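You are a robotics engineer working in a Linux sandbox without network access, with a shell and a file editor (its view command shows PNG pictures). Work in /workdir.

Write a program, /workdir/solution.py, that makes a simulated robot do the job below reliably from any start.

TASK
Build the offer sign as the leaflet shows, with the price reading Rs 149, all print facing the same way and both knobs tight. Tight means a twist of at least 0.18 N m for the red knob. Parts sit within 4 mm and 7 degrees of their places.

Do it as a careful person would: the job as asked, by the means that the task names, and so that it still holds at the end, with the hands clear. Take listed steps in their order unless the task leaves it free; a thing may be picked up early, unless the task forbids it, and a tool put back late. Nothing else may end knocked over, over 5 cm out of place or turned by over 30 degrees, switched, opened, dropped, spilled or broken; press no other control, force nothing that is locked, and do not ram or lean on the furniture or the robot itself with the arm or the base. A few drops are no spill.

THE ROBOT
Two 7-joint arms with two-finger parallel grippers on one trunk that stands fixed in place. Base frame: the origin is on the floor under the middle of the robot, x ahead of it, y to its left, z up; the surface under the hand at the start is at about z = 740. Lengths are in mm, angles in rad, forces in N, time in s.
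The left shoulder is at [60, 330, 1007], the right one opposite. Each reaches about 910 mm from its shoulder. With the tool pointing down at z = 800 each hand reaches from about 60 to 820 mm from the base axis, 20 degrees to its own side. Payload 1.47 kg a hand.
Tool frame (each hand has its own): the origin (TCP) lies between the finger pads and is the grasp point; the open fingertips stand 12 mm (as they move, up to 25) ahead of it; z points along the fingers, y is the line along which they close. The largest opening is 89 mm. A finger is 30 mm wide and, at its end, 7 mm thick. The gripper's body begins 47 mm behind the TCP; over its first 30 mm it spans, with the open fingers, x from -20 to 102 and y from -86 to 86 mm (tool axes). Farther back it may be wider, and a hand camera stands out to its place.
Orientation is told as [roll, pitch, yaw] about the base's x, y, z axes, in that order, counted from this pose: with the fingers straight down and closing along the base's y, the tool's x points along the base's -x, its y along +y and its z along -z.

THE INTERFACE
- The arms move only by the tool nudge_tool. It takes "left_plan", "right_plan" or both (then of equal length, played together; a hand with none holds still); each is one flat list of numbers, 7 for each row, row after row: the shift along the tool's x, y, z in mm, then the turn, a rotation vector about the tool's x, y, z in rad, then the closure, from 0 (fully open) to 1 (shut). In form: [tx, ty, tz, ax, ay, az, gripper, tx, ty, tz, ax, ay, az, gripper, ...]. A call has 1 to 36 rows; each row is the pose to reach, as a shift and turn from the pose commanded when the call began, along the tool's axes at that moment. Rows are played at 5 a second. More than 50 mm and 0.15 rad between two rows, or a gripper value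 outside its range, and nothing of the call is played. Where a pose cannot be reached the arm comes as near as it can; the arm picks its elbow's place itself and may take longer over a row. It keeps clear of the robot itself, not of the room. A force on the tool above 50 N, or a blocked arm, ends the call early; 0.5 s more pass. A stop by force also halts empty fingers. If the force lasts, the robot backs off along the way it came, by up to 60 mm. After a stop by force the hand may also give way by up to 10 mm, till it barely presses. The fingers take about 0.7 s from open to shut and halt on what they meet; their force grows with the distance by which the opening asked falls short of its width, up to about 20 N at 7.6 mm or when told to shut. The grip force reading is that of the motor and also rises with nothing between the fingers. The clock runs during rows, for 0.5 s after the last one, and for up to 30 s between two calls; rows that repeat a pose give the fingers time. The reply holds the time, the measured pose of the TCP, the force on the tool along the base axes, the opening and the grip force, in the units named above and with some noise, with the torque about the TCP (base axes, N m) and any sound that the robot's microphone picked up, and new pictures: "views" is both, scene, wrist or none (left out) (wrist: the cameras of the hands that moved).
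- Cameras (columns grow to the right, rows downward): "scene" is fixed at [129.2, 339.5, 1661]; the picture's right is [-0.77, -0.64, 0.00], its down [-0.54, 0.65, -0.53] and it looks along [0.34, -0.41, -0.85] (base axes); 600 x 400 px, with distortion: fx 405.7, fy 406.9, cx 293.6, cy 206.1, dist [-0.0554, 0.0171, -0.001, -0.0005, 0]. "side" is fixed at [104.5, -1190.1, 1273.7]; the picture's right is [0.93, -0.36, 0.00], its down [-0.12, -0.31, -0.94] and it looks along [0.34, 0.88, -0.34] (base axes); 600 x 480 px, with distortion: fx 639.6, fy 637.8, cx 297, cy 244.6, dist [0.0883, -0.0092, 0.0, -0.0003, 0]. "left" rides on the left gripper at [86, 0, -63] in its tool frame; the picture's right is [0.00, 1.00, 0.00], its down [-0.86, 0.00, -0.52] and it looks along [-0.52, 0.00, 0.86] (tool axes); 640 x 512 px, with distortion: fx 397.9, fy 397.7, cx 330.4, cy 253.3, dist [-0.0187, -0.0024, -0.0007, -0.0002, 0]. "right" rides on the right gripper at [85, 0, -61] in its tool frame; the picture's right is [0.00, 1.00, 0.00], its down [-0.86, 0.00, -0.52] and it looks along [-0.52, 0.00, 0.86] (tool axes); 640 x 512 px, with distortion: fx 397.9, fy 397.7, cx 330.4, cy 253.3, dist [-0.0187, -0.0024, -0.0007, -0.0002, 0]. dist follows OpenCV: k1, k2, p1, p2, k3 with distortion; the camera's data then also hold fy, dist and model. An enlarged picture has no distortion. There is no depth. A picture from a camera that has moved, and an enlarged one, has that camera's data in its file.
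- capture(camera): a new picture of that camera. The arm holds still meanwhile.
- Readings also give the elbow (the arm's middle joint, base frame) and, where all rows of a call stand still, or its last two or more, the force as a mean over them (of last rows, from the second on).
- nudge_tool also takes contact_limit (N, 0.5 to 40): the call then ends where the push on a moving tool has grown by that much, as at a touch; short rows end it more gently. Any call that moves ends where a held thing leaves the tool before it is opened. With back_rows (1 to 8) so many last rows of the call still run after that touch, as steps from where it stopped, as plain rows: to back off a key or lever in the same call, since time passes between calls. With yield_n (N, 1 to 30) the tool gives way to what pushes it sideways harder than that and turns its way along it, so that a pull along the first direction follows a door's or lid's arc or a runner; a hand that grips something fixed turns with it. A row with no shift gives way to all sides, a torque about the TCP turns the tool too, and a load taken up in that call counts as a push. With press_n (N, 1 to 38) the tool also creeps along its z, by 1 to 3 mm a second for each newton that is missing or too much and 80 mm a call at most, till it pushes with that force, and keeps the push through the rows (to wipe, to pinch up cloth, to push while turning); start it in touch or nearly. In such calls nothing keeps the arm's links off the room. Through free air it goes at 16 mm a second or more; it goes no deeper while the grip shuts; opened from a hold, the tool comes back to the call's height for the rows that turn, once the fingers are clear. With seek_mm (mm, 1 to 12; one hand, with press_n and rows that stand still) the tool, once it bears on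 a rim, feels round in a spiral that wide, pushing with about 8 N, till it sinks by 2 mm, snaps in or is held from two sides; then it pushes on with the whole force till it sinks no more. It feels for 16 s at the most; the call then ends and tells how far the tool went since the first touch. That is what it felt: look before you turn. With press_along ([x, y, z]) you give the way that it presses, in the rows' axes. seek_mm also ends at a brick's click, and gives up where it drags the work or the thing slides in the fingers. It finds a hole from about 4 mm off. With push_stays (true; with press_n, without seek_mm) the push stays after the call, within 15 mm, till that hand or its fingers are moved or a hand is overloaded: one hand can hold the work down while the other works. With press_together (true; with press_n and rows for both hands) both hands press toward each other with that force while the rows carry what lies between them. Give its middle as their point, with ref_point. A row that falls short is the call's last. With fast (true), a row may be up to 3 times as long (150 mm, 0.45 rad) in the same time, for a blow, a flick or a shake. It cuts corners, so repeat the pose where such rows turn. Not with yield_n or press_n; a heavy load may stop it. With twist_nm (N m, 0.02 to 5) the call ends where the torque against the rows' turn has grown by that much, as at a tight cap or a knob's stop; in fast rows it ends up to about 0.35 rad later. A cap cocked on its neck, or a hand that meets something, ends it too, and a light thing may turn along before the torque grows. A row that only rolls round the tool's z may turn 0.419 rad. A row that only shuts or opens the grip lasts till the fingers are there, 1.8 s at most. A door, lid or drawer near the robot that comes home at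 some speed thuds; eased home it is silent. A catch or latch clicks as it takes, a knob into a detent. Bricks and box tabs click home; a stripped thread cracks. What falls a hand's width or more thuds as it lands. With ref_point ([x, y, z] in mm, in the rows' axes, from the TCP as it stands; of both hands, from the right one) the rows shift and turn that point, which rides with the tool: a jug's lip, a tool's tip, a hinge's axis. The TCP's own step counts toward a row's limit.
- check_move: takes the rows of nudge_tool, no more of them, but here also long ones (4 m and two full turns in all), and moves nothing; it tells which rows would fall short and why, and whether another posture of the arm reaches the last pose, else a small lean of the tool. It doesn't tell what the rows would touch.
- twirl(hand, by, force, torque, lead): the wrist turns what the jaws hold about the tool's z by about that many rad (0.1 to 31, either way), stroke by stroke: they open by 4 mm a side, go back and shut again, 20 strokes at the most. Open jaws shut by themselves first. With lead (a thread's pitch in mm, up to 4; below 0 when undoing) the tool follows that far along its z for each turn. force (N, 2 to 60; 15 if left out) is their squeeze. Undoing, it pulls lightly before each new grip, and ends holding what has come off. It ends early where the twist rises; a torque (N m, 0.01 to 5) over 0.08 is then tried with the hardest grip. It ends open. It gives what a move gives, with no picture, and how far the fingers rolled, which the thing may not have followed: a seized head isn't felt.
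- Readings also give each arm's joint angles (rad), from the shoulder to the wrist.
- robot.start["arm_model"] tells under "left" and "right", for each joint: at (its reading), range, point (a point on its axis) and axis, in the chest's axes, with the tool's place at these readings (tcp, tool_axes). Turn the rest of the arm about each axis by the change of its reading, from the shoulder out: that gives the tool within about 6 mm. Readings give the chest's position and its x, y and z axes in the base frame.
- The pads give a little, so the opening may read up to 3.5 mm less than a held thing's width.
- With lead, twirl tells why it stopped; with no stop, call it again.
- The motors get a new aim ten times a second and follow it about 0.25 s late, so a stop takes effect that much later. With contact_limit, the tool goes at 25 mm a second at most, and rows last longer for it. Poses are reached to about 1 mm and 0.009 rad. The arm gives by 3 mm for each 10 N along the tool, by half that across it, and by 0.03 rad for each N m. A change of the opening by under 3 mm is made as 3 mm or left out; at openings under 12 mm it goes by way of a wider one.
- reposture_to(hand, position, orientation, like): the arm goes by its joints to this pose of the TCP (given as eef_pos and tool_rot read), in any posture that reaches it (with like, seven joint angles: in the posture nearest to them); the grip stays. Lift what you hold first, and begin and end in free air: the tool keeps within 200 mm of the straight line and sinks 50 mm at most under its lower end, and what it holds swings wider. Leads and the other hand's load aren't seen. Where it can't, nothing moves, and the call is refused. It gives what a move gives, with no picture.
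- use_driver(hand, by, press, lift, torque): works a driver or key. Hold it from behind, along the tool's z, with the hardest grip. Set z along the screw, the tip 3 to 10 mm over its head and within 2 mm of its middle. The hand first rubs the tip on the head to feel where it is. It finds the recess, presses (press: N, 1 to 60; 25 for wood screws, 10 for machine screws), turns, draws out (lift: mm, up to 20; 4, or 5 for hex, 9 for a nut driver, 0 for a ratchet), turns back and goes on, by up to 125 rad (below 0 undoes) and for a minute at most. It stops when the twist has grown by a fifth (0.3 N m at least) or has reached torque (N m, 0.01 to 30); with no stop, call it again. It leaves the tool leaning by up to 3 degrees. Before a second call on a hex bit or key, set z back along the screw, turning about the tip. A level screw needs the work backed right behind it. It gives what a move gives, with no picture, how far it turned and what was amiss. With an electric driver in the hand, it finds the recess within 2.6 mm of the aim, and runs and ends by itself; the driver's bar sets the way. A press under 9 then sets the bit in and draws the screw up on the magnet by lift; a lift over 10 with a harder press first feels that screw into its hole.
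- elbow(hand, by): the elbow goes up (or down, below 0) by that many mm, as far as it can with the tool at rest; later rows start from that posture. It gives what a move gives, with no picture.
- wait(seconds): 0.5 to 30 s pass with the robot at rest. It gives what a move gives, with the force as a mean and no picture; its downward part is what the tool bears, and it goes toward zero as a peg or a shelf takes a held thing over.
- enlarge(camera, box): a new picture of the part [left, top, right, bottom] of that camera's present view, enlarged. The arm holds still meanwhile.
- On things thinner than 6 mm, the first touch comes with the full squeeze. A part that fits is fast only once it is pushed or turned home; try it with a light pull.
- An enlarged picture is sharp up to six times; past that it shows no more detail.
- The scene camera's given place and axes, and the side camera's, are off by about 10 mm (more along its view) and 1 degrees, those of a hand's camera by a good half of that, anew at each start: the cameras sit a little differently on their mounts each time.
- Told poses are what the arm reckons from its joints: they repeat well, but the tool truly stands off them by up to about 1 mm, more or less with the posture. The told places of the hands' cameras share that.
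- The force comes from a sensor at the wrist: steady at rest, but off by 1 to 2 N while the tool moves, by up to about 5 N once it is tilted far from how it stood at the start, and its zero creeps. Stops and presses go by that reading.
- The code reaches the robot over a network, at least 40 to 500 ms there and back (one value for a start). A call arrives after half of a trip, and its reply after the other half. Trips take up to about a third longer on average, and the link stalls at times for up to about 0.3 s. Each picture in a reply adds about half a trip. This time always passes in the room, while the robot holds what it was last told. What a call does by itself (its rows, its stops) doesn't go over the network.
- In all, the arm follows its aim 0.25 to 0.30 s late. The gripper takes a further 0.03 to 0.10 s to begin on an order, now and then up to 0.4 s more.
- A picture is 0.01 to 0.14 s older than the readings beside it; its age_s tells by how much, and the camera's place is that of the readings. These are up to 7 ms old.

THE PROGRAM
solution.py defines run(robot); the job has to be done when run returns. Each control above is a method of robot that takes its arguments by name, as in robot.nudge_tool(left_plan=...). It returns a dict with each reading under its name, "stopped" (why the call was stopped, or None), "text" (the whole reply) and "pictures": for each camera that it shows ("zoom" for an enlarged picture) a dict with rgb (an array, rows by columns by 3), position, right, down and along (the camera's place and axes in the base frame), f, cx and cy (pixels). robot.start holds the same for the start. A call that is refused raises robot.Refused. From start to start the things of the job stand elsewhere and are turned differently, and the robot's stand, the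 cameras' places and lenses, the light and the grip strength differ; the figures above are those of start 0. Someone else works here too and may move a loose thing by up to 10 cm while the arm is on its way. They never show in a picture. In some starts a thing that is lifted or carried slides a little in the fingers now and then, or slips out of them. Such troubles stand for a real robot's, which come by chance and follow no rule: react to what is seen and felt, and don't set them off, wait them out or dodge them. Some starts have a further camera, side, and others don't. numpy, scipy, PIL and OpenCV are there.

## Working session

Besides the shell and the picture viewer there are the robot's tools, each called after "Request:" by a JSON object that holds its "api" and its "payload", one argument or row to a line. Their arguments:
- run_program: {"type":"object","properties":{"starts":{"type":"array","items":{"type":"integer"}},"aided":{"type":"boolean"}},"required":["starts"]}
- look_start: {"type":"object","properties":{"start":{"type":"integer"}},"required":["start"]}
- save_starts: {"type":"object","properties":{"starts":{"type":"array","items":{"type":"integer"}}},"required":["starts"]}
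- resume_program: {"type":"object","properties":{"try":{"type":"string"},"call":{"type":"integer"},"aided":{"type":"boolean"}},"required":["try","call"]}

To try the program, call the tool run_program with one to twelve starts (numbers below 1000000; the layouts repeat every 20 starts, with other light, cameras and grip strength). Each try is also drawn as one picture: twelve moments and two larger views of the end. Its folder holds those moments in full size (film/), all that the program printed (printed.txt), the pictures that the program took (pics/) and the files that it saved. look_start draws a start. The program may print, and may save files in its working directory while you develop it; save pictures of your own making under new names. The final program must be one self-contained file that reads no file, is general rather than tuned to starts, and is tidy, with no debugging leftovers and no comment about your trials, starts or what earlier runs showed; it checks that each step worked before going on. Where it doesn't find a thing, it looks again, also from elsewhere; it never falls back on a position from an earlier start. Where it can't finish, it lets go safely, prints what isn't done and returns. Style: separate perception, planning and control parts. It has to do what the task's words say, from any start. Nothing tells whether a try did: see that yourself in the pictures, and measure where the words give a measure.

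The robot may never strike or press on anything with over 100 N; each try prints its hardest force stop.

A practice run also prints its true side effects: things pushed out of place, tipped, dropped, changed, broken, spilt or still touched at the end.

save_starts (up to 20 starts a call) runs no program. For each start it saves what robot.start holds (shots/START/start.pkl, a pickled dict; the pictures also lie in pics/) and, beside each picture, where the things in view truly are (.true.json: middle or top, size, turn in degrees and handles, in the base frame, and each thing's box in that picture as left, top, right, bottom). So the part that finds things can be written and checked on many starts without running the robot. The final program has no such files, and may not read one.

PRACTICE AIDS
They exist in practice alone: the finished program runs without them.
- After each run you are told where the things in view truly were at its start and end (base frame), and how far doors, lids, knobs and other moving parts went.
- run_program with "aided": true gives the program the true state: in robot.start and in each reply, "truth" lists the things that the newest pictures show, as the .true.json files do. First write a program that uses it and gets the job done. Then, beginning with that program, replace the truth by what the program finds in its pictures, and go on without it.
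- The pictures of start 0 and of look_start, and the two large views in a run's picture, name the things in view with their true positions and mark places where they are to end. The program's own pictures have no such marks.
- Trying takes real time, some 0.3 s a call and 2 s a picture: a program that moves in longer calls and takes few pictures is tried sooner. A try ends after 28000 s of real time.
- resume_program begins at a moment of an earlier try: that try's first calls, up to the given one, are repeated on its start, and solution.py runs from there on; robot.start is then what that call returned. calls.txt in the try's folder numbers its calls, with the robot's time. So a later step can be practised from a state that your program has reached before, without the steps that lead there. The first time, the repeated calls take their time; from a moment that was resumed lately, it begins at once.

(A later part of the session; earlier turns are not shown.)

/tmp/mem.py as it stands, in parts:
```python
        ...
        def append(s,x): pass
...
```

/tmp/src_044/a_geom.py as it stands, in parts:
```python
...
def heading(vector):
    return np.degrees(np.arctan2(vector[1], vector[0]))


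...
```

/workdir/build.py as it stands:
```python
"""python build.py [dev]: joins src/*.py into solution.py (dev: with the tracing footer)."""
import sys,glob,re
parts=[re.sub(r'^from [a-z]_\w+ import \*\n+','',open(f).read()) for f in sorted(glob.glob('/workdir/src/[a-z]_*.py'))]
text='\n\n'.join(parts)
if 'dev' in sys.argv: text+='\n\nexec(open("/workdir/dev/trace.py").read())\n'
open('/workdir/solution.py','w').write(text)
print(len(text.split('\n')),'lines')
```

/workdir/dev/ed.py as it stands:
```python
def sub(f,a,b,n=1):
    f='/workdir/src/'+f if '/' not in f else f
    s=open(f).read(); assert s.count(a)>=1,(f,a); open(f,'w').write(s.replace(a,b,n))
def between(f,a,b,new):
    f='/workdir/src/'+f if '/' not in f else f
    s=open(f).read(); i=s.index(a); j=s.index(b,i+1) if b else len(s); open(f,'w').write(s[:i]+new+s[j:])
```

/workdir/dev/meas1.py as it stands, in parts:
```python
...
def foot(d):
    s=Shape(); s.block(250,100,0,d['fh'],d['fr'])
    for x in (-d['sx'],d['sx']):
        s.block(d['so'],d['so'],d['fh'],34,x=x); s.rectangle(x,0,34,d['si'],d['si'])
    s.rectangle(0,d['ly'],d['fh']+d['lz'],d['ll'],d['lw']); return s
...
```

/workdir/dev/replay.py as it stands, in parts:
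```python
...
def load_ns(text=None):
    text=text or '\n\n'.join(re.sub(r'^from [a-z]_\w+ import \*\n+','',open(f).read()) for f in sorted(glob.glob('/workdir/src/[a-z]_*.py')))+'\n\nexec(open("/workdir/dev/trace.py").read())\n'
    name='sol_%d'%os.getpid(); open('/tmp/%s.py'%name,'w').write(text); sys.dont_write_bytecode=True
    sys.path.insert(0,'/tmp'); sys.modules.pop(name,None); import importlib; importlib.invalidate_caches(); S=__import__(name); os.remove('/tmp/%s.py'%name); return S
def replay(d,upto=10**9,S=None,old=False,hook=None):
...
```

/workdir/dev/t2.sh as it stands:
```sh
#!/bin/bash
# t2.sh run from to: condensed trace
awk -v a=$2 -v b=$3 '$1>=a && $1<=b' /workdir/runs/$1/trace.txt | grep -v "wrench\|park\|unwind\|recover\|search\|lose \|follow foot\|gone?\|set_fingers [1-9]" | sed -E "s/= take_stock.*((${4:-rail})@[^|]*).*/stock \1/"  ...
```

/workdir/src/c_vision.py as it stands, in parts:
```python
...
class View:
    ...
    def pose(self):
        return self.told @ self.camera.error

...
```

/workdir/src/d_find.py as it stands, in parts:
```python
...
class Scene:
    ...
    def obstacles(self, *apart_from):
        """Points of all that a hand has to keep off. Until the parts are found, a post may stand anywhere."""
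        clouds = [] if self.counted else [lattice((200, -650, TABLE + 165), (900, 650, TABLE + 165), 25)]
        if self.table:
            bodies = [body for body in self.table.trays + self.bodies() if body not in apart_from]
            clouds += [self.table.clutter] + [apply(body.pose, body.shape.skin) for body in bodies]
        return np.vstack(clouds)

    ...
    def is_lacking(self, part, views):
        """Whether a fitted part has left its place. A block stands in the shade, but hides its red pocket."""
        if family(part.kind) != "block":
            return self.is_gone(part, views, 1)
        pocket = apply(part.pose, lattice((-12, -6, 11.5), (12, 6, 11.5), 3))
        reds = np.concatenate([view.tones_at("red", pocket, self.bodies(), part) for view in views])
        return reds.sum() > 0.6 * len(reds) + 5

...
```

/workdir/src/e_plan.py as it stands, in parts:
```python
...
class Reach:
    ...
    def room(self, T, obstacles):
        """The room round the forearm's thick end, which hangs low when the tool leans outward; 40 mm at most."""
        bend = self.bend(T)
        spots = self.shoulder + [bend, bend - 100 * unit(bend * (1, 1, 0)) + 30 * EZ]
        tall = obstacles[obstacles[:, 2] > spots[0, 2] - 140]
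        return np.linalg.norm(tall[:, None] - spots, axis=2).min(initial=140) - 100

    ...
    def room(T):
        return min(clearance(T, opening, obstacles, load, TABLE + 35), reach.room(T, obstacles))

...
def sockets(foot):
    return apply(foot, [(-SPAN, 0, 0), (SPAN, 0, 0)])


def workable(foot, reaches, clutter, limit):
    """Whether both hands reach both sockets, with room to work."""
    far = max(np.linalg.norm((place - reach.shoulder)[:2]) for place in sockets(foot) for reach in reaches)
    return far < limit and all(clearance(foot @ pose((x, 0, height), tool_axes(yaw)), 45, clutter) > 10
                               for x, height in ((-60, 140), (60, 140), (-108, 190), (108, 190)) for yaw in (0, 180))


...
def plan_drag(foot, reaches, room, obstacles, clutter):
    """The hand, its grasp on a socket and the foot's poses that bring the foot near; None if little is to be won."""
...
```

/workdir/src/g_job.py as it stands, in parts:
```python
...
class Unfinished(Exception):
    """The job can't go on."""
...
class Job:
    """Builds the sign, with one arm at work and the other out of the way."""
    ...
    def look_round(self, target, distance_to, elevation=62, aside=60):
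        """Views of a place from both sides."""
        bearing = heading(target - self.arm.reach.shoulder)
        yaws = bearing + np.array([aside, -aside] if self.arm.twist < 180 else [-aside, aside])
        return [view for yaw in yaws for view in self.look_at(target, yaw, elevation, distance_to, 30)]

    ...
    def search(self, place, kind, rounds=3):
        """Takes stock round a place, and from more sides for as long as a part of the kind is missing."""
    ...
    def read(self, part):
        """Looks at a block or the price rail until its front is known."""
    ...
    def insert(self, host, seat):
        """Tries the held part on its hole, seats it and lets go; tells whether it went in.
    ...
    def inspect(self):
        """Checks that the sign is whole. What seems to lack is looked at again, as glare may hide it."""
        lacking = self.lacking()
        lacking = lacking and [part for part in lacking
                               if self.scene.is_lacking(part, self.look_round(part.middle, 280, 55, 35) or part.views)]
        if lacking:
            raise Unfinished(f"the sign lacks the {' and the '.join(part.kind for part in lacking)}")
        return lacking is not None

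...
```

```bash
cd /workdir && cat > /tmp/e.py <<'E'
import sys; sys.path.insert(0,'/workdir/dev')
from ed import sub
sub('src/g_job.py','''        lacking = lacking and [part for part in lacking
                               if self.scene.is_lacking(part, self.look_round(part.middle, 280, 55, 35) or part.views)]
        if lacking:
            raise Unfinished(f"the sign lacks the {' and the '.join(part.kind for part in lacking)}")
''','''        for part in lacking or []:
            views = self.look_round(part.middle, 280, 55, 35)
            if not views or self.scene.is_lacking(part, views):
                raise Unfinished(f"the sign lacks the {part.kind}")
''')
E
python /tmp/e.py; python build.py dev; grep -E "draw_foot|plan_drag|install post" runs/063_start286/trace.txt | head -8 | cut -c1-150
cat > /tmp/a.py <<'E'
import sys; sys.path.insert(0,'/workdir/dev')
from replay import replay
import numpy as np,re
run=sys.argv[1]
c=int(re.search(r'#(\d+) p\d+ +draw_foot_near',open('/workdir/runs/%s/trace.txt'%run).read())[1])
def hook(S):
    def stop(self): 
        from replay import End
        raise End
    S.Job.draw_foot_near=stop
S=replay(run,c+1,hook=hook); job=S.job; sc=job.scene
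reaches={h:a.reach for h,a in job.arms.items()}
starts=[sc.foot.pose.copy()]
if '286' in run: starts.append(S.pose((574,-73,740),sc.foot.pose[:3,:3]))
for T in starts:
    sc.foot.pose=T
    for k in range(4):
        far=max(np.linalg.norm((p-r.shoulder)[:2]) for p in S.sockets(sc.foot.pose) for r in reaches.values())
        print('RES',run,k,sc.foot.pose[:2,3].round(),round(S.heading(sc.foot.pose[:3,0])),'far',round(far))
        if S.workable(sc.foot.pose,reaches.values(),sc.table.clutter,682): break
        plan=S.plan_drag(sc.foot.pose,reaches,sc.room(sc.foot),sc.obstacles(sc.foot),sc.table.clutter)
        if plan is None: print('RES none'); break
        sc.foot.pose=plan[2][-1]
E
(OMP_NUM_THREADS=1 python /tmp/a.py 063_start286 2>&1 | grep -E "RES|Error" > /tmp/o1) & OMP_NUM_THREADS=1 python /tmp/a.py 063_start292 2>&1 | grep -E "RES|Error"; wait; cat /tmp/o1; grep -E "follow foot" runs/063_start286/trace.txt | head -12 | cut -c1-150
```

```text
2548 lines
   95 #48 p12 draw_foot_near
   95 #48 p12  plan_drag ('left', 'G([100, 0, 41] a[0.0, 0.0, -1.0] w23)', '[674.11, -14.34, 740.0]', 175, '[604.16, -14.05, 740.0]', -179, 11)
  154 #64 p15  plan_drag ('left', 'G([100, 0, 41] a[0.0, 0.0, -1.0] w23)', '[615.5, -13.29, 740.0]', 180, '[605.5, -13.28, 740.0]', 180, 4)
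  185 #81 p18  plan_drag ('left', 'G([100, 0, 41] a[0.0, 0.0, -1.0] w23)', '[609.97, -12.3, 740.0]', 180, '[609.97, -12.3, 740.0]', 180, 4)
  227 #104 p23  plan_drag ('right', 'G([-100, 0, 41] a[0.0, 0.0, -1.0] w23)', '[574.4, -72.68, 740.0]', 177, '[494.45, -62.67, 740.0]', -177, 12)
  268 #123 p26 install post foot [-100.0,0,12]
  312 #156 p32 install post foot [100.0,0,12]
RES 063_start292 0 [ 576. -115.] 166 far 772
RES 063_start292 1 [451. -97.] 88 far 654
RES 063_start286 0 [674. -14.] 175 far 797
RES 063_start286 1 [604. -14.] -179 far 730
RES none
RES 063_start286 0 [574. -73.] 175 far 740
RES 063_start286 1 [601. -51.] -161 far 726
RES none
  129 #51 p13  follow foot s0.78 c1.00 [0.83] [141] d [-0.6  0.1  0.1] [ 0. -0.  0.]
  154 #64 p15   follow foot s0.90 c1.00 [0.96 0.89] [234 320] d [-10.1   0.4   0.1] [-0.   0.  -0.3]
  162 #68 p16  follow foot s0.78 c1.00 [0.83] [142] d [-0.3  0.3  0.1] [ 0. -0. -0.]
  185 #81 p18   follow foot s0.89 c1.00 [0.96 0.87] [234 319] d [ 0.8 -0.2  0.1] [-0. -0. -0.]
  192 #85 p19  follow foot s0.78 c1.00 [0.83] [141] d [-0.7  0.1  0.1] [ 0.  -0.   0.1]
  214 #97 p21   follow foot s0.01 c0.17 [0.06 0.09] [234 319] d [ 0.3  0.8 -0. ] [-0. -0.  0.]
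  227 #104 p23   follow foot s0.89 c1.00 [0.9  0.93] [237 175] d [-0.2  0.  -0.1] [-0. -0.  0.]
  241 #110 p24  follow foot s0.76 c1.00 [0.8] [177] d [-0.6  0.6  0. ] [ 0.  0. -0.]
  268 #123 p26   follow foot s0.85 c1.00 [0.88 0.86] [234 320] d [-8.8 -0.3 -0.3] [0.  0.1 0.2]
  293 #140 p29   follow foot s0.88 c1.00 [0.91] [255] d [-0.3 -0.2 -0.4] [0.  0.  0.2]
  298 #144 p30   follow foot s0.92 c1.00 [0.95] [321] d [-0.2 -0.3 -0.4] [0.1 0.1 0. ]
  312 #156 p32   follow foot s0.87 c1.00 [0.93 0.86] [229 319] d [-0.1  0.4 -0.4] [ 0.1  0.1 -0. ]
```

Request:
{"api": "run_program", "payload": {
  "starts": [286,287,308,309,310,311,312,313,314,315,316,317]
}}

```text
start 286: the program ran to its end; ended at 1764 s after 1053 calls; force stops 0; side effects: none; picture: runs/064_start286/film.png
truly, at the start (base frame, mm): sign foot middle [674.0, -15.0, 757.0], turned 175.0 degrees; sign post middle [605.0, 220.0, 824.0], turned -92.0 degrees; sign post middle [675.0, 217.0, 824.0], turned -92.0 degrees; red price rail middle [660.0, 383.0, 762.0], turned -171.0 degrees; rupee price block middle [614.0, -256.0, 781.0], turned -96.0 degrees; one price block middle [696.0, -188.0, 781.0], turned -96.0 degrees; four price block middle [746.0, -425.0, 750.0], turned 141.0 degrees; nine price block middle [622.0, -181.0, 781.0], turned -96.0 degrees; black top rail middle [523.0, 189.0, 758.0], turned 104.0 degrees; offer poster middle [761.0, -267.0, 781.0], turned -96.0 degrees; red knob middle [562.0, -207.0, 754.0], turned 84.0 degrees; red knob middle [554.0, -287.0, 754.0], turned 84.0 degrees; seven price block middle [607.0, -327.0, 781.0], turned -96.0 degrees; five price block middle [689.0, -260.0, 781.0], turned -96.0 degrees; sign frame tray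 middle [678.0, 292.0, 754.0], turned -92.0 degrees; price block tray middle [654.0, -257.0, 752.0], turned -96.0 degrees
truly, at the end (base frame, mm): sign foot middle [617.0, -12.0, 757.0], turned -180.0 degrees; sign post middle [717.0, -11.0, 830.0], turned -4.0 degrees; sign post middle [517.0, -12.0, 830.0], turned -90.0 degrees; red price rail middle [617.0, -12.0, 815.0], turned -180.0 degrees; rupee price block middle [677.0, -11.0, 846.0], turned -179.0 degrees; one price block middle [636.0, -12.0, 846.0], turned -178.0 degrees; four price block middle [598.0, -12.0, 846.0], turned -177.0 degrees; nine price block middle [555.0, -12.0, 846.0], turned -178.0 degrees; black top rail middle [617.0, -11.0, 900.0], turned -180.0 degrees; offer poster middle [761.0, -267.0, 781.0], turned -96.0 degrees; red knob middle [717.0, -11.0, 905.0], turned -82.0 degrees; red knob middle [686.0, -227.0, 759.0], turned 125.0 degrees; seven price block middle [607.0, -327.0, 781.0], turned -96.0 degrees
720s confirm !! the knob isn't seated
837s confirm !! the knob isn't seated
1308s take_anyhow !! the knob can't be grasped
1348s take_anyhow !! the knob can't be grasped
1378s take_anyhow !! the knob can't be grasped
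1407s take_anyhow !! the knob can't be grasped
1447s take_anyhow !! the knob can't be grasped
1477s take_anyhow !! the knob can't be grasped
1506s take_anyhow !! the knob can't be grasped
1534s take_anyhow !! the knob can't be grasped
1563s take_anyhow !! the knob can't be grasped
1603s take_anyhow !! the knob can't be grasped
1644s take_anyhow !! the knob can't be grasped
1685s take_anyhow !! the knob can't be grasped
1716s take_anyhow !! the knob can't be grasped
1756s take_anyhow !! the knob can't be grasped
Stopped, as the knob can't be grasped. Not done: fit the knob, tighten the knob, fit the poster, check the sign.
sim 1764s cpu 146s calls 1053

start 287: the program ran to its end; ended at 1399 s after 756 calls; force stops 0; side effects: none; picture: runs/064_start287/film.png
truly, at the start (base frame, mm): sign foot middle [593.0, -29.0, 757.0], turned -13.0 degrees; sign post middle [478.0, 223.0, 824.0], turned -94.0 degrees; sign post middle [548.0, 219.0, 824.0], turned -94.0 degrees; red price rail middle [550.0, 414.0, 754.0], turned 176.0 degrees; rupee price block middle [536.0, -265.0, 781.0], turned -100.0 degrees; one price block middle [623.0, -204.0, 781.0], turned -100.0 degrees; four price block middle [598.0, -346.0, 781.0], turned -100.0 degrees; nine price block middle [549.0, -191.0, 781.0], turned -100.0 degrees; black top rail middle [553.0, 288.0, 768.0], turned -4.0 degrees; offer poster middle [682.0, -288.0, 781.0], turned -100.0 degrees; red knob middle [488.0, -213.0, 754.0], turned 80.0 degrees; red knob middle [474.0, -292.0, 754.0], turned 80.0 degrees; seven price block middle [524.0, -336.0, 781.0], turned -100.0 degrees; five price block middle [611.0, -275.0, 781.0], turned -100.0 degrees; price block tray middle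 [576.0, -269.0, 752.0], turned -100.0 degrees; sign frame tray middle [553.0, 293.0, 754.0], turned -94.0 degrees
truly, at the end (base frame, mm): sign foot middle [541.0, -1.0, 757.0], turned -2.0 degrees; sign post middle [441.0, 2.0, 830.0], turned -95.0 degrees; sign post middle [641.0, -4.0, 830.0], turned 84.0 degrees; red price rail middle [541.0, -1.0, 815.0], turned -2.0 degrees; rupee price block middle [481.0, 1.0, 846.0], turned 0.0 degrees; one price block middle [523.0, 0.0, 846.0], turned 0.0 degrees; four price block middle [560.0, -1.0, 846.0], turned 1.0 degrees; nine price block middle [603.0, -3.0, 846.0], turned 1.0 degrees; black top rail middle [541.0, -1.0, 900.0], turned -2.0 degrees; offer poster middle [541.0, -2.0, 932.0], turned -2.0 degrees; red knob middle [441.0, 2.0, 905.0], turned 60.0 degrees; red knob middle [641.0, -4.0, 905.0], turned 63.0 degrees; seven price block middle [524.0, -336.0, 781.0], turned -100.0 degrees; sign frame tray middle [553.0, 293.0, 754.0], turned -94.0 degrees
The sign is built.
sim 1398s cpu 86s calls 756

start 308: the program ran to its end; ended at 1550 s after 853 calls; force stops 0; side effects: none; picture: runs/064_start308/film.png
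truly, at the start (base frame, mm): sign foot middle [533.0, 43.0, 757.0], turned -17.0 degrees; sign post middle [445.0, 270.0, 824.0], turned -90.0 degrees; sign post middle [515.0, 270.0, 824.0], turned -90.0 degrees; red price rail middle [451.0, 425.0, 763.0], turned -155.0 degrees; rupee price block middle [477.0, -211.0, 781.0], turned -87.0 degrees; one price block middle [549.0, -133.0, 781.0], turned -87.0 degrees; four price block middle [612.0, -335.0, 773.0], turned -18.0 degrees; nine price block middle [474.0, -137.0, 781.0], turned -87.0 degrees; black top rail middle [515.0, 340.0, 768.0], turned 0.0 degrees; offer poster middle [624.0, -202.0, 781.0], turned -87.0 degrees; red knob middle [418.0, -171.0, 754.0], turned 93.0 degrees; red knob middle [422.0, -251.0, 754.0], turned 93.0 degrees; five price block middle [552.0, -205.0, 781.0], turned -87.0 degrees; seven price block middle [480.0, -283.0, 781.0], turned -87.0 degrees; price block tray middle [517.0, -207.0, 752.0], turned -87.0 degrees; sign frame tray middle [515.0, 345.0, 754.0], turned -90.0 degrees
truly, at the end (base frame, mm): sign foot middle [509.0, 58.0, 757.0], turned -24.0 degrees; sign post middle [418.0, 99.0, 830.0], turned -118.0 degrees; sign post middle [600.0, 17.0, 830.0], turned 62.0 degrees; red price rail middle [509.0, 58.0, 815.0], turned -24.0 degrees; rupee price block middle [455.0, 82.0, 846.0], turned -22.0 degrees; one price block middle [493.0, 65.0, 846.0], turned -21.0 degrees; four price block middle [528.0, 49.0, 846.0], turned -21.0 degrees; nine price block middle [566.0, 33.0, 846.0], turned -22.0 degrees; black top rail middle [510.0, 58.0, 900.0], turned -24.0 degrees; offer poster middle [509.0, 58.0, 932.0], turned -24.0 degrees; red knob middle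 [418.0, 99.0, 905.0], turned 38.0 degrees; red knob middle [600.0, 17.0, 905.0], turned -150.0 degrees; seven price block middle [478.0, -283.0, 781.0], turned -88.0 degrees; sign frame tray middle [515.0, 345.0, 754.0], turned -90.0 degrees
306s insert !! the post has slipped out
The sign is built.
sim 1550s cpu 95s calls 853

start 309: the program ran to its end; ended at 1397 s after 725 calls; force stops 0; side effects: none; picture: runs/064_start309/film.png
truly, at the start (base frame, mm): sign foot middle [486.0, -98.0, 757.0], turned 155.0 degrees; sign post middle [462.0, 116.0, 824.0], turned -79.0 degrees; sign post middle [530.0, 129.0, 824.0], turned -79.0 degrees; red price rail middle [518.0, 257.0, 763.0], turned 7.0 degrees; rupee price block middle [470.0, -368.0, 781.0], turned -94.0 degrees; one price block middle [551.0, -299.0, 781.0], turned -94.0 degrees; four price block middle [540.0, -443.0, 781.0], turned -94.0 degrees; nine price block middle [476.0, -294.0, 781.0], turned -94.0 degrees; black top rail middle [517.0, 198.0, 768.0], turned 11.0 degrees; offer poster middle [617.0, -377.0, 781.0], turned -94.0 degrees; red knob middle [417.0, -321.0, 754.0], turned 86.0 degrees; red knob middle [410.0, -401.0, 754.0], turned 86.0 degrees; seven price block middle [465.0, -440.0, 781.0], turned -94.0 degrees; five price block middle [545.0, -371.0, 781.0], turned -94.0 degrees; price block tray middle [510.0, -369.0, 752.0], turned -94.0 degrees; sign frame tray middle [516.0, 203.0, 754.0], turned -79.0 degrees
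truly, at the end (base frame, mm): sign foot middle [476.0, -68.0, 757.0], turned 171.0 degrees; sign post middle [575.0, -83.0, 830.0], turned -101.0 degrees; sign post middle [377.0, -53.0, 830.0], turned -103.0 degrees; red price rail middle [476.0, -68.0, 815.0], turned 171.0 degrees; rupee price block middle [535.0, -77.0, 846.0], turned 174.0 degrees; one price block middle [494.0, -71.0, 846.0], turned 173.0 degrees; four price block middle [457.0, -66.0, 846.0], turned 173.0 degrees; nine price block middle [415.0, -59.0, 846.0], turned 173.0 degrees; black top rail middle [476.0, -68.0, 900.0], turned -8.0 degrees; offer poster middle [475.0, -68.0, 932.0], turned 172.0 degrees; red knob middle [575.0, -83.0, 905.0], turned 55.0 degrees; red knob middle [377.0, -53.0, 905.0], turned 54.0 degrees; seven price block middle [463.0, -440.0, 781.0], turned -95.0 degrees; five price block middle [544.0, -371.0, 781.0], turned -94.0 degrees; price block tray middle [508.0, -368.0, 752.0], turned -94.0 degrees
The sign is built.
sim 1397s cpu 75s calls 725

start 310: the program ran to its end; ended at 1465 s after 761 calls; force stops 0; side effects: none; picture: runs/064_start310/film.png
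truly, at the start (base frame, mm): sign foot middle [509.0, -53.0, 757.0], turned 33.0 degrees; sign post middle [386.0, 163.0, 824.0], turned -90.0 degrees; sign post middle [456.0, 162.0, 824.0], turned -90.0 degrees; red price rail middle [443.0, 344.0, 761.0], turned -3.0 degrees; rupee price block middle [443.0, -311.0, 781.0], turned -91.0 degrees; one price block middle [520.0, -238.0, 781.0], turned -91.0 degrees; four price block middle [552.0, -473.0, 750.0], turned -163.0 degrees; nine price block middle [445.0, -236.0, 781.0], turned -91.0 degrees; black top rail middle [427.0, 258.0, 768.0], turned 179.0 degrees; offer poster middle [590.0, -311.0, 781.0], turned -91.0 degrees; red knob middle [387.0, -267.0, 754.0], turned 89.0 degrees; red knob middle [385.0, -347.0, 754.0], turned 89.0 degrees; seven price block middle [442.0, -383.0, 781.0], turned -91.0 degrees; five price block middle [518.0, -310.0, 781.0], turned -91.0 degrees; price block tray middle [483.0, -309.0, 752.0], turned -91.0 degrees; sign frame tray middle [457.0, 237.0, 754.0], turned -90.0 degrees
truly, at the end (base frame, mm): sign foot middle [509.0, -53.0, 757.0], turned 33.0 degrees; sign post middle [593.0, 2.0, 830.0], turned -151.0 degrees; sign post middle [425.0, -107.0, 830.0], turned -61.0 degrees; red price rail middle [509.0, -53.0, 815.0], turned 33.0 degrees; rupee price block middle [459.0, -85.0, 846.0], turned 32.0 degrees; one price block middle [493.0, -63.0, 846.0], turned 36.0 degrees; four price block middle [525.0, -42.0, 846.0], turned 34.0 degrees; nine price block middle [561.0, -19.0, 846.0], turned 35.0 degrees; black top rail middle [508.0, -53.0, 900.0], turned -147.0 degrees; offer poster middle [508.0, -52.0, 932.0], turned 33.0 degrees; red knob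 middle [425.0, -107.0, 905.0], turned 96.0 degrees; red knob middle [593.0, 2.0, 905.0], turned 87.0 degrees; seven price block middle [441.0, -383.0, 781.0], turned -91.0 degrees; five price block middle [517.0, -310.0, 781.0], turned -91.0 degrees; price block tray middle [482.0, -309.0, 752.0], turned -91.0 degrees; sign frame tray middle [457.0, 237.0, 754.0], turned -90.0 degrees
The sign is built.
sim 1465s cpu 81s calls 757

start 311: the program ran to its end; ended at 1539 s after 758 calls; force stops 0; side effects: none; picture: runs/064_start311/film.png
truly, at the start (base frame, mm): sign foot middle [532.0, 82.0, 757.0], turned -16.0 degrees; sign post middle [426.0, 347.0, 824.0], turned -106.0 degrees; sign post middle [493.0, 328.0, 824.0], turned -106.0 degrees; red price rail middle [583.0, 475.0, 763.0], turned -178.0 degrees; rupee price block middle [491.0, -157.0, 781.0], turned -97.0 degrees; one price block middle [575.0, -92.0, 781.0], turned -97.0 degrees; four price block middle [557.0, -235.0, 781.0], turned -97.0 degrees; nine price block middle [501.0, -82.0, 781.0], turned -97.0 degrees; black top rail middle [512.0, 395.0, 768.0], turned -16.0 degrees; offer poster middle [638.0, -172.0, 781.0], turned -97.0 degrees; red knob middle [440.0, -107.0, 754.0], turned 83.0 degrees; red knob middle [430.0, -186.0, 754.0], turned 83.0 degrees; seven price block middle [482.0, -228.0, 781.0], turned -97.0 degrees; five price block middle [566.0, -163.0, 781.0], turned -97.0 degrees; price block tray middle [531.0, -159.0, 752.0], turned -97.0 degrees; sign frame tray middle [513.0, 400.0, 754.0], turned -106.0 degrees
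truly, at the end (base frame, mm): sign foot middle [514.0, 79.0, 757.0], turned -22.0 degrees; sign post middle [422.0, 117.0, 830.0], turned 155.0 degrees; sign post middle [607.0, 42.0, 830.0], turned 64.0 degrees; red price rail middle [514.0, 80.0, 815.0], turned -22.0 degrees; rupee price block middle [460.0, 101.0, 846.0], turned -20.0 degrees; one price block middle [497.0, 86.0, 846.0], turned -20.0 degrees; four price block middle [532.0, 72.0, 846.0], turned -20.0 degrees; nine price block middle [572.0, 56.0, 846.0], turned -20.0 degrees; black top rail middle [514.0, 81.0, 900.0], turned -22.0 degrees; offer poster middle [514.0, 81.0, 932.0], turned -22.0 degrees; red knob middle [607.0, 42.0, 905.0], turned 74.0 degrees; red knob middle [422.0, 117.0, 905.0], turned 43.0 degrees; sign frame tray middle [513.0, 400.0, 754.0], turned -106.0 degrees; seven price block middle [481.0, -228.0, 781.0], turned -97.0 degrees
1086s pick !! the knob has moved
The sign is built.
sim 1538s cpu 92s calls 758

start 312: the program ran to its end; ended at 1386 s after 711 calls; force stops 0; side effects: none; picture: runs/064_start312/film.png
truly, at the start (base frame, mm): sign foot middle [576.0, -115.0, 757.0], turned 166.0 degrees; sign post middle [504.0, 113.0, 824.0], turned -89.0 degrees; sign post middle [574.0, 114.0, 824.0], turned -89.0 degrees; red price rail middle [513.0, 283.0, 762.0], turned -14.0 degrees; rupee price block middle [546.0, -389.0, 781.0], turned -103.0 degrees; one price block middle [636.0, -333.0, 781.0], turned -103.0 degrees; four price block middle [604.0, -473.0, 781.0], turned -103.0 degrees; nine price block middle [563.0, -316.0, 781.0], turned -103.0 degrees; black top rail middle [654.0, 99.0, 764.0], turned -98.0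 degrees; offer poster middle [690.0, -419.0, 781.0], turned -103.0 degrees; red knob middle [500.0, -335.0, 754.0], turned 77.0 degrees; red knob middle [482.0, -413.0, 754.0], turned 77.0 degrees; seven price block middle [530.0, -460.0, 781.0], turned -103.0 degrees; five price block middle [620.0, -403.0, 781.0], turned -103.0 degrees; price block tray middle [586.0, -395.0, 752.0], turned -103.0 degrees; sign frame tray middle [572.0, 189.0, 754.0], turned -89.0 degrees
truly, at the end (base frame, mm): sign foot middle [449.0, -112.0, 757.0], turned 93.0 degrees; sign post middle [454.0, -212.0, 830.0], turned -1.0 degrees; sign post middle [443.0, -12.0, 830.0], turned -1.0 degrees; red price rail middle [449.0, -112.0, 815.0], turned 93.0 degrees; rupee price block middle [452.0, -171.0, 846.0], turned 94.0 degrees; one price block middle [450.0, -131.0, 846.0], turned 95.0 degrees; four price block middle [448.0, -93.0, 846.0], turned 96.0 degrees; nine price block middle [445.0, -50.0, 846.0], turned 96.0 degrees; black top rail middle [449.0, -112.0, 900.0], turned -86.0 degrees; offer poster middle [449.0, -112.0, 932.0], turned 94.0 degrees; red knob middle [443.0, -12.0, 905.0], turned 151.0 degrees; red knob middle [454.0, -212.0, 905.0], turned 156.0 degrees; seven price block middle [528.0, -459.0, 781.0], turned -103.0 degrees; five price block middle [618.0, -403.0, 781.0], turned -103.0 degrees; price block tray middle [583.0, -395.0, 752.0], turned -103.0 degrees
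The sign is built.
sim 1386s cpu 72s calls 711

start 313: the program ran to its end; ended at 1528 s after 743 calls; force stops 0; side effects: none; picture: runs/064_start313/film.png
truly, at the start (base frame, mm): sign foot middle [494.0, -35.0, 757.0], turned -120.0 degrees; sign post middle [445.0, 178.0, 824.0], turned -95.0 degrees; sign post middle [514.0, 173.0, 824.0], turned -95.0 degrees; red price rail middle [568.0, 304.0, 763.0], turned 2.0 degrees; rupee price block middle [489.0, -303.0, 781.0], turned -91.0 degrees; one price block middle [566.0, -230.0, 781.0], turned -91.0 degrees; four price block middle [628.0, -437.0, 773.0], turned 172.0 degrees; nine price block middle [491.0, -228.0, 781.0], turned -91.0 degrees; black top rail middle [616.0, 223.0, 767.0], turned -177.0 degrees; offer poster middle [636.0, -303.0, 781.0], turned -91.0 degrees; red knob middle [433.0, -259.0, 754.0], turned 89.0 degrees; red knob middle [432.0, -339.0, 754.0], turned 89.0 degrees; five price block middle [564.0, -302.0, 781.0], turned -91.0 degrees; seven price block middle [488.0, -375.0, 781.0], turned -91.0 degrees; price block tray middle [529.0, -301.0, 752.0], turned -91.0 degrees; sign frame tray middle [521.0, 247.0, 754.0], turned -95.0 degrees
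truly, at the end (base frame, mm): sign foot middle [494.0, -35.0, 757.0], turned -120.0 degrees; sign post middle [545.0, 51.0, 830.0], turned 148.0 degrees; sign post middle [443.0, -122.0, 830.0], turned -124.0 degrees; red price rail middle [494.0, -35.0, 815.0], turned -120.0 degrees; rupee price block middle [524.0, 16.0, 846.0], turned -118.0 degrees; one price block middle [504.0, -20.0, 846.0], turned -119.0 degrees; four price block middle [484.0, -52.0, 846.0], turned -118.0 degrees; nine price block middle [463.0, -89.0, 846.0], turned -118.0 degrees; black top rail middle [494.0, -35.0, 900.0], turned 60.0 degrees; offer poster middle [495.0, -35.0, 932.0], turned -120.0 degrees; red knob middle [443.0, -122.0, 905.0], turned 121.0 degrees; red knob middle [545.0, 51.0, 905.0], turned 125.0 degrees; seven price block middle [487.0, -375.0, 781.0], turned -91.0 degrees; five price block middle [564.0, -302.0, 781.0], turned -91.0 degrees; price block tray middle [528.0, -301.0, 752.0], turned -91.0 degrees
The sign is built.
sim 1528s cpu 77s calls 743

start 314: the program ran to its end; ended at 1449 s after 737 calls; force stops 0; side effects: none; picture: runs/064_start314/film.png
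truly, at the start (base frame, mm): sign foot middle [654.0, 37.0, 757.0], turned -92.0 degrees; sign post middle [545.0, 220.0, 824.0], turned -90.0 degrees; sign post middle [615.0, 220.0, 824.0], turned -90.0 degrees; red price rail middle [609.0, 418.0, 758.0], turned 149.0 degrees; rupee price block middle [572.0, -271.0, 781.0], turned -95.0 degrees; one price block middle [654.0, -203.0, 781.0], turned -95.0 degrees; four price block middle [640.0, -347.0, 781.0], turned -95.0 degrees; nine price block middle [579.0, -196.0, 781.0], turned -95.0 degrees; black top rail middle [700.0, 291.0, 767.0], turned -165.0 degrees; offer poster middle [719.0, -282.0, 781.0], turned -95.0 degrees; red knob middle [520.0, -222.0, 754.0], turned 85.0 degrees; red knob middle [512.0, -302.0, 754.0], turned 85.0 degrees; seven price block middle [565.0, -342.0, 781.0], turned -95.0 degrees; sign frame tray middle [615.0, 295.0, 754.0], turned -90.0 degrees; five price block middle [647.0, -275.0, 781.0], turned -95.0 degrees; price block tray middle [612.0, -272.0, 752.0], turned -95.0 degrees
truly, at the end (base frame, mm): sign foot middle [539.0, 15.0, 757.0], turned -65.0 degrees; sign post middle [582.0, -76.0, 830.0], turned -159.0 degrees; sign post middle [497.0, 105.0, 830.0], turned -158.0 degrees; red price rail middle [539.0, 15.0, 815.0], turned -65.0 degrees; rupee price block middle [514.0, 68.0, 846.0], turned -63.0 degrees; one price block middle [531.0, 31.0, 846.0], turned -62.0 degrees; four price block middle [548.0, -3.0, 846.0], turned -62.0 degrees; nine price block middle [565.0, -42.0, 846.0], turned -62.0 degrees; black top rail middle [539.0, 15.0, 900.0], turned 116.0 degrees; offer poster middle [539.0, 15.0, 932.0], turned -64.0 degrees; red knob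 middle [582.0, -76.0, 905.0], turned -4.0 degrees; red knob middle [497.0, 105.0, 905.0], turned -5.0 degrees; seven price block middle [562.0, -342.0, 781.0], turned -95.0 degrees
The sign is built.
sim 1449s cpu 79s calls 737

start 315: the program ran to its end; ended at 1444 s after 787 calls; force stops 0; side effects: none; picture: runs/064_start315/film.png
truly, at the start (base frame, mm): sign foot middle [589.0, 67.0, 757.0], turned 3.0 degrees; sign post middle [553.0, 300.0, 824.0], turned -101.0 degrees; sign post middle [621.0, 287.0, 824.0], turned -101.0 degrees; red price rail middle [648.0, 425.0, 763.0], turned -11.0 degrees; rupee price block middle [593.0, -227.0, 781.0], turned -99.0 degrees; one price block middle [680.0, -165.0, 781.0], turned -99.0 degrees; four price block middle [696.0, -314.0, 766.0], turned -99.0 degrees; nine price block middle [606.0, -153.0, 781.0], turned -99.0 degrees; black top rail middle [635.0, 356.0, 768.0], turned -11.0 degrees; offer poster middle [741.0, -248.0, 781.0], turned -99.0 degrees; red knob middle [544.0, -175.0, 754.0], turned 81.0 degrees; red knob middle [531.0, -254.0, 754.0], turned 81.0 degrees; seven price block middle [581.0, -298.0, 781.0], turned -99.0 degrees; five price block middle [668.0, -236.0, 781.0], turned -99.0 degrees; price block tray middle [633.0, -230.0, 752.0], turned -99.0 degrees; sign frame tray middle [635.0, 361.0, 754.0], turned -101.0 degrees
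truly, at the end (base frame, mm): sign foot middle [544.0, 31.0, 757.0], turned -47.0 degrees; sign post middle [612.0, -42.0, 830.0], turned -141.0 degrees; sign post middle [476.0, 105.0, 830.0], turned -140.0 degrees; red price rail middle [544.0, 31.0, 815.0], turned -47.0 degrees; rupee price block middle [503.0, 75.0, 846.0], turned -45.0 degrees; one price block middle [531.0, 45.0, 846.0], turned -45.0 degrees; four price block middle [557.0, 17.0, 846.0], turned -45.0 degrees; nine price block middle [586.0, -14.0, 846.0], turned -45.0 degrees; black top rail middle [544.0, 31.0, 900.0], turned -47.0 degrees; offer poster middle [544.0, 31.0, 932.0], turned -47.0 degrees; red knob middle [476.0, 105.0, 905.0], turned 47.0 degrees; red knob middle [612.0, -42.0, 905.0], turned -162.0 degrees; seven price block middle [581.0, -298.0, 781.0], turned -99.0 degrees
truly, parts that move: brown sampler box right side turns from 90 (shut) to 0 (open) degrees: -0 at the start, -0 to -0 on the way, -0 at the end
The sign is built.
sim 1444s cpu 84s calls 787

start 316: the program ran to its end; ended at 1482 s after 815 calls; force stops 0; side effects: none; picture: runs/064_start316/film.png
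truly, at the start (base frame, mm): sign foot middle [618.0, -9.0, 757.0], turned -31.0 degrees; sign post middle [562.0, 225.0, 824.0], turned -95.0 degrees; sign post middle [632.0, 219.0, 824.0], turned -95.0 degrees; red price rail middle [678.0, 375.0, 763.0], turned 166.0 degrees; rupee price block middle [574.0, -261.0, 781.0], turned -93.0 degrees; one price block middle [652.0, -189.0, 781.0], turned -93.0 degrees; four price block middle [666.0, -413.0, 750.0], turned -3.0 degrees; nine price block middle [577.0, -186.0, 781.0], turned -93.0 degrees; black top rail middle [638.0, 289.0, 768.0], turned -5.0 degrees; offer poster middle [721.0, -265.0, 781.0], turned -93.0 degrees; red knob middle [519.0, -215.0, 754.0], turned 87.0 degrees; red knob middle [515.0, -295.0, 754.0], turned 87.0 degrees; seven price block middle [570.0, -333.0, 781.0], turned -93.0 degrees; five price block middle [649.0, -261.0, 781.0], turned -93.0 degrees; price block tray middle [614.0, -260.0, 752.0], turned -93.0 degrees
truly, at the end (base frame, mm): sign foot middle [546.0, 55.0, 757.0], turned -32.0 degrees; sign post middle [630.0, 2.0, 830.0], turned 54.0 degrees; sign post middle [461.0, 109.0, 830.0], turned 145.0 degrees; red price rail middle [546.0, 56.0, 815.0], turned -32.0 degrees; rupee price block middle [495.0, 87.0, 846.0], turned -30.0 degrees; one price block middle [530.0, 66.0, 846.0], turned -30.0 degrees; four price block middle [562.0, 45.0, 846.0], turned -30.0 degrees; nine price block middle [598.0, 23.0, 846.0], turned -30.0 degrees; black top rail middle [546.0, 55.0, 900.0], turned -32.0 degrees; offer poster middle [544.0, 56.0, 932.0], turned -32.0 degrees; red knob middle [630.0, 2.0, 905.0], turned 23.0 degrees; red knob middle [461.0,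 109.0, 905.0], turned 31.0 degrees; seven price block middle [569.0, -333.0, 781.0], turned -93.0 degrees
The sign is built.
sim 1482s cpu 93s calls 815

start 317: the program ran to its end; ended at 921 s after 503 calls; force stops 0; side effects: none; picture: runs/064_start317/film.png
truly, at the start (base frame, mm): sign foot middle [559.0, 75.0, 757.0], turned 171.0 degrees; sign post middle [494.0, 304.0, 824.0], turned -113.0 degrees; sign post middle [558.0, 277.0, 824.0], turned -113.0 degrees; red price rail middle [613.0, 406.0, 763.0], turned -23.0 degrees; rupee price block middle [510.0, -202.0, 781.0], turned -92.0 degrees; one price block middle [588.0, -130.0, 781.0], turned -92.0 degrees; four price block middle [653.0, -367.0, 750.0], turned 25.0 degrees; nine price block middle [513.0, -127.0, 781.0], turned -92.0 degrees; black top rail middle [579.0, 352.0, 768.0], turned 162.0 degrees; offer poster middle [657.0, -205.0, 781.0], turned -92.0 degrees; red knob middle [455.0, -157.0, 754.0], turned 88.0 degrees; red knob middle [452.0, -237.0, 754.0], turned 88.0 degrees; seven price block middle [507.0, -274.0, 781.0], turned -92.0 degrees; five price block middle [585.0, -202.0, 781.0], turned -92.0 degrees; price block tray middle [550.0, -201.0, 752.0], turned -92.0 degrees; sign frame tray middle [587.0, 346.0, 754.0], turned -113.0 degrees
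truly, at the end (base frame, mm): sign foot middle [535.0, 58.0, 757.0], turned 154.0 degrees; sign post middle [654.0, 124.0, 749.0], turned -103.0 degrees; sign post middle [625.0, 14.0, 830.0], turned -117.0 degrees; red price rail middle [613.0, 406.0, 763.0], turned -23.0 degrees; rupee price block middle [510.0, -202.0, 781.0], turned -92.0 degrees; one price block middle [588.0, -130.0, 781.0], turned -92.0 degrees; four price block middle [653.0, -367.0, 750.0], turned 25.0 degrees; nine price block middle [513.0, -127.0, 781.0], turned -92.0 degrees; black top rail middle [579.0, 352.0, 768.0], turned 162.0 degrees; offer poster middle [657.0, -205.0, 781.0], turned -92.0 degrees; red knob middle [455.0, -157.0, 754.0], turned 88.0 degrees; red knob middle [452.0, -237.0, 754.0], turned 88.0 degrees; seven price block middle [507.0, -274.0, 781.0], turned -92.0 degrees; sign frame tray middle [587.0, 346.0, 754.0], turned -113.0 degrees
196s insert !! the post has slipped out
221s confirm !! the post isn't seated
301s take_anyhow !! the post can't be grasped
353s take_anyhow !! the post can't be grasped
430s pick !! the post has moved
456s pick !! the post has slipped out
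Stopped, as the post has slipped out. Not done: fit the post, fit the price rail, fit the Rs, fit the 1, fit the 4, fit the 9, fit the top rail, fit the knob, tighten the knob, fit the knob, tighten the knob, fit the poster, check the sign.
sim 921s cpu 98s calls 503
```

```bash
cd /workdir; bash dev/t2.sh 064_start317 170 640 "post" 170 | grep -v "look_at\|travel\|study" | head -120
```

```text
 170 #69 p15 install post foot [-100.0,0,12]
 170 #69 p15 pick post@[494.1, 304.3, 824.1] y68 l0 G([0, 0, 125] a[0.0, 0.0, -1.0] w12)
 178 #73 p16 follow post s0.75 c1.00 [0.8 0.74 0.75 0.76] [131 140 108 176] d [-0.5 -0.2 -1. ] [-0.2 0.9 -0.5]
 186 #78 p16 = set_fingers 0 -> 12.0 21.0N
 192 #83 p17 follow post s0.82 held n114 d [ 0. 0. -0.] [0. 0.1 0. ]
 192 #83 p17 insert foot@[535.0, 57.4, 757.0] y153 l0 [-100.0, 0.0, 12.0]
 196 #84 p17 >> nudge_tool {} stopped in row 15 (left hand): the held thing left the tool; the commanded pose is now the measured one
 196 #84 p17 !! Setback the post has slipped out
 199 #86 p17 install post foot [-100.0,0,12]
 199 #86 p17 trace_slip [624.68, 13.18, 752.0]
 200 #87 p17 confirm post@[624.7, 13.2, 829.5] y153 l0
 207 #93 p19 follow post s0.01 c0.03 [0.21 0.28] [102 166] d [0.4 0.9 0.4] [ 1.2 -1.1 -0. ]
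 221 #100 p21 stock post@[694.1, 20.1, 752.9] y-26 l97 s0.72
 221 #100 p21 !! Setback the post isn't seated
 226 #103 p21 install post foot [-100.0,0,12]
 226 #103 p21 pick post@[558.3, 276.3, 823.6] y-24 l0 G([0, 0, 125] a[0.0, 0.0, -1.0] w12)
 234 #107 p22 follow post s0.72 c1.00 [0.74 0.67 0.69 0.81] [144 152 108 178] d [ 0. -0.1 -0.1] [-0.4 -0.1 0.2]
 243 #112 p22 = set_fingers 0 -> 12.0 20.5N
 248 #117 p23 follow post s0.92 held n116 d [ 0. -0.1 0. ] [-0.2 0.1 -0. ]
 248 #117 p23 insert foot@[534.9, 56.9, 757.0] y153 l0 [-100.0, 0.0, 12.0]
 252 #120 p24 follow post s0.89 held n115 d [-0.1 -0. -0. ] [-0. -0. 0.]
 257 #124 p25 follow post s0.92 held n115 d [-0. -0. -0.1] [0. 0.1 0. ]
 265 #130 p25 confirm post@[625.0, 13.2, 829.5] y153 l0
 272 #136 p27 follow post s0.84 c1.00 [0.88 0.87] [147 165] d [-0. 0.2 -0.3] [ 0.1 0.1 -1.1]
 272 #136 p27 install post foot [100.0,0,12]
 272 #136 p27 take_anyhow post@[694.1, 20.1, 752.9] y-26 l97
 272 #136 p27 slide_out post@[694.1, 20.1, 752.9] y-26 l97
 287 #143 p29 follow post s0.81 c1.00 [0.8 0.88] [125 147] d [ 0.6 0.2 -0.7] [ 0.1 -0.1 -0.4]
 301 #150 p31 stock post@[693.9, 19.8, 753.7] y-14 l97 s0.73
 301 #150 p31 !! Setback the post can't be grasped
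 306 #153 p31 install post foot [100.0,0,12]
 306 #153 p31 take_anyhow post@[693.9, 19.8, 753.7] y-14 l97
 306 #153 p31 slide_out post@[693.9, 19.8, 753.7] y-14 l97
 319 #160 p33 follow post s0.81 c1.00 [0.78 0.88] [124 148] d [-0. -0.2 -0.3] [0. 0.1 0.6]
 353 #172 p35 stock post@[706.9, 59.1, 749.1] y-12 l93 s0.71
 353 #172 p35 !! Setback the post can't be grasped
 359 #175 p35 install post foot [100.0,0,12]
 359 #175 p35 take_anyhow post@[706.9, 59.1, 749.1] y-12 l93
 359 #175 p35 pick post@[706.9, 59.1, 749.1] y-12 l93 G([19, 0, 76] a[-1.0, -0.0, 0.1] w12)
 364 #178 p36 follow post s0.78 c1.00 [0.7 0.77 0.88] [116 88 197] d [-0.3 -0.1 0.1] [ 0.1 -0.5 -0.1]
 372 #183 p36 = set_fingers 0 -> 12.0 21.1N
 378 #188 p37 follow post s0.79 held n218 d [-0. 0. -0.1] [ 0. -0.1 -0.3]
 378 #188 p37 set_down [445.39, 101.35, 752.0]
 385 #191 p38 follow post s0.78 held n216 d [ 0.1 -0. 3.6] [ 0. -0.1 0.1]
 407 #203 p40 follow post s0.82 c1.00 [0.87 0.84] [151 149] d [-1.3 0.6 1. ] [-0.1 0.8 -0.7]
 407 #203 p40 install post foot [100.0,0,12]
 407 #203 p40 take_anyhow post@[656.1, 123.9, 749.6] y-16 l93
 407 #203 p40 pick post@[656.1, 123.9, 749.6] y-16 l93 G([19, 0, 76] a[-1.0, -0.0, 0.1] w12)
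 415 #207 p41 follow post s0.80 c0.95 [0.87 0.84 0.85] [151 149 196] d [-0.4 -0.1 0.2] [ 0.1 -0.1 -0.2]
 430 #214 p43 stock post@[656.1, 123.9, 748.7] y-4 l93 s0.77
 430 #214 p43 !! Setback the post has moved
 435 #217 p43 install post foot [100.0,0,12]
 435 #217 p43 take_anyhow post@[656.1, 123.9, 748.7] y-4 l93
 435 #217 p43 pick post@[656.1, 123.9, 748.7] y-4 l93 G([23, 0, 67] a[-0.9, -0.0, 0.4] w12)
 444 #221 p44 follow post s0.81 c1.00 [0.81 0.78 0.88] [114 115 189] d [-0.2 -0.2 0. ] [ 0.2 -0.2 0.5]
 452 #226 p44 = set_fingers 0 -> 12.0 20.5N
 456 #229 p44 >> nudge_tool {} stopped in row 3 (left hand): the held thing left the tool; the commanded pose is now the measured one
 456 #229 p44 !! Setback the post has slipped out
 459 #231 p44 install post foot [100.0,0,12]
 459 #231 p44 trace_slip [445.39, 101.35, 752.0]
 476 #240 p46 stock post@[655.9, 133.6, 749.2] y5 l93 s0.76
 476 #240 p46 take_anyhow post@[655.9, 133.6, 749.2] y5 l93
 476 #240 p46 pick post@[655.9, 133.6, 749.2] y5 l93 G([19, 0, 76] a[-1.0, -0.0, 0.1] w12)
 485 #244 p47 follow post s0.79 c1.00 [0.79 0.74 0.85] [116 114 197] d [-0.4 -0.1 0.1] [ 0.1 -0.4 0.4]
 494 #249 p47 = set_fingers 0 -> 12.0 20.4N
 500 #254 p48 follow post s0.80 held n208 d [ 0. 0.1 -0.1] [ 0.1 -0.1 -0.2]
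 500 #254 p48 set_down [445.39, 101.35, 752.0]
 506 #257 p49 follow post s0.78 held n219 d [ 0.1 -0. 3.6] [-0. -0.3 0.1]
 528 #269 p51 follow post s0.82 c1.00 [0.86 0.84] [150 155] d [-1.4 -0.4 0.4] [ 0.4 0.3 -0.7]
 528 #269 p51 install post foot [100.0,0,12]
 528 #269 p51 take_anyhow post@[655.5, 125.1, 749.0] y-5 l93
 528 #269 p51 pick post@[655.5, 125.1, 749.0] y-5 l93 G([23, 0, 67] a[-0.9, -0.0, 0.4] w12)
 537 #273 p52 follow post s0.85 c1.00 [0.86 0.83 0.91] [150 155 189] d [-0.4 -0.1 0. ] [ 0.1 -0.1 -0.1]
 545 #278 p52 = set_fingers 0 -> 12.0 21.2N
 550 #283 p53 follow post s0.95 held n144 d [0.5 0. 4.7] [ 0. 0.2 -0.1]
 550 #283 p53 set_down [445.39, 101.35, 752.0]
 555 #286 p54 follow post s0.96 held n162 d [0.1 0. 0. ] [-0. -0. -0.]
 577 #298 p56 follow post s0.84 c1.00 [0.88 0.86] [150 153] d [-0.6 -2.1 -0.8] [-4.5 0. -0.3]
 577 #298 p56 install post foot [100.0,0,12]
 577 #298 p56 take_anyhow post@[654.8, 127.3, 749.0] y-7 l93
 577 #298 p56 pick post@[654.8, 127.3, 749.0] y-7 l93 G([23, 0, 67] a[-0.9, -0.0, 0.4] w12)
 585 #302 p57 follow post s0.84 c1.00 [0.88 0.87 0.83] [150 153 189] d [-0.1 -0.2 -0.1] [ 0. -0. 0.1]
 593 #307 p57 = set_fingers 0 -> 12.0 21.1N
 599 #312 p58 follow post s0.98 held n142 d [ 0.5 -0. 5. ] [-0.2 -0.4 -0.2]
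 599 #312 p58 set_down [445.39, 101.35, 752.0]
 604 #315 p59 follow post s0.98 held n162 d [ 0.1 -0.1 0. ] [-0. -0. 0.]
 625 #327 p61 follow post s0.83 c1.00 [0.85 0.86] [149 153] d [-0.6 -0.6 -0.4] [-1.6 0.6 -0.4]
 625 #327 p61 install post foot [100.0,0,12]
 625 #327 p61 take_anyhow post@[655.0, 125.9, 749.3] y-8 l93
 625 #327 p61 pick post@[655.0, 125.9, 749.3] y-8 l93 G([23, 0, 67] a[-0.9, -0.0, 0.4] w12)
 633 #331 p62 follow post s0.85 c1.00 [0.85 0.87 0.87] [149 153 189] d [-0.2 -0.2 -0.1] [ 0.1 -0. 0.2]
```

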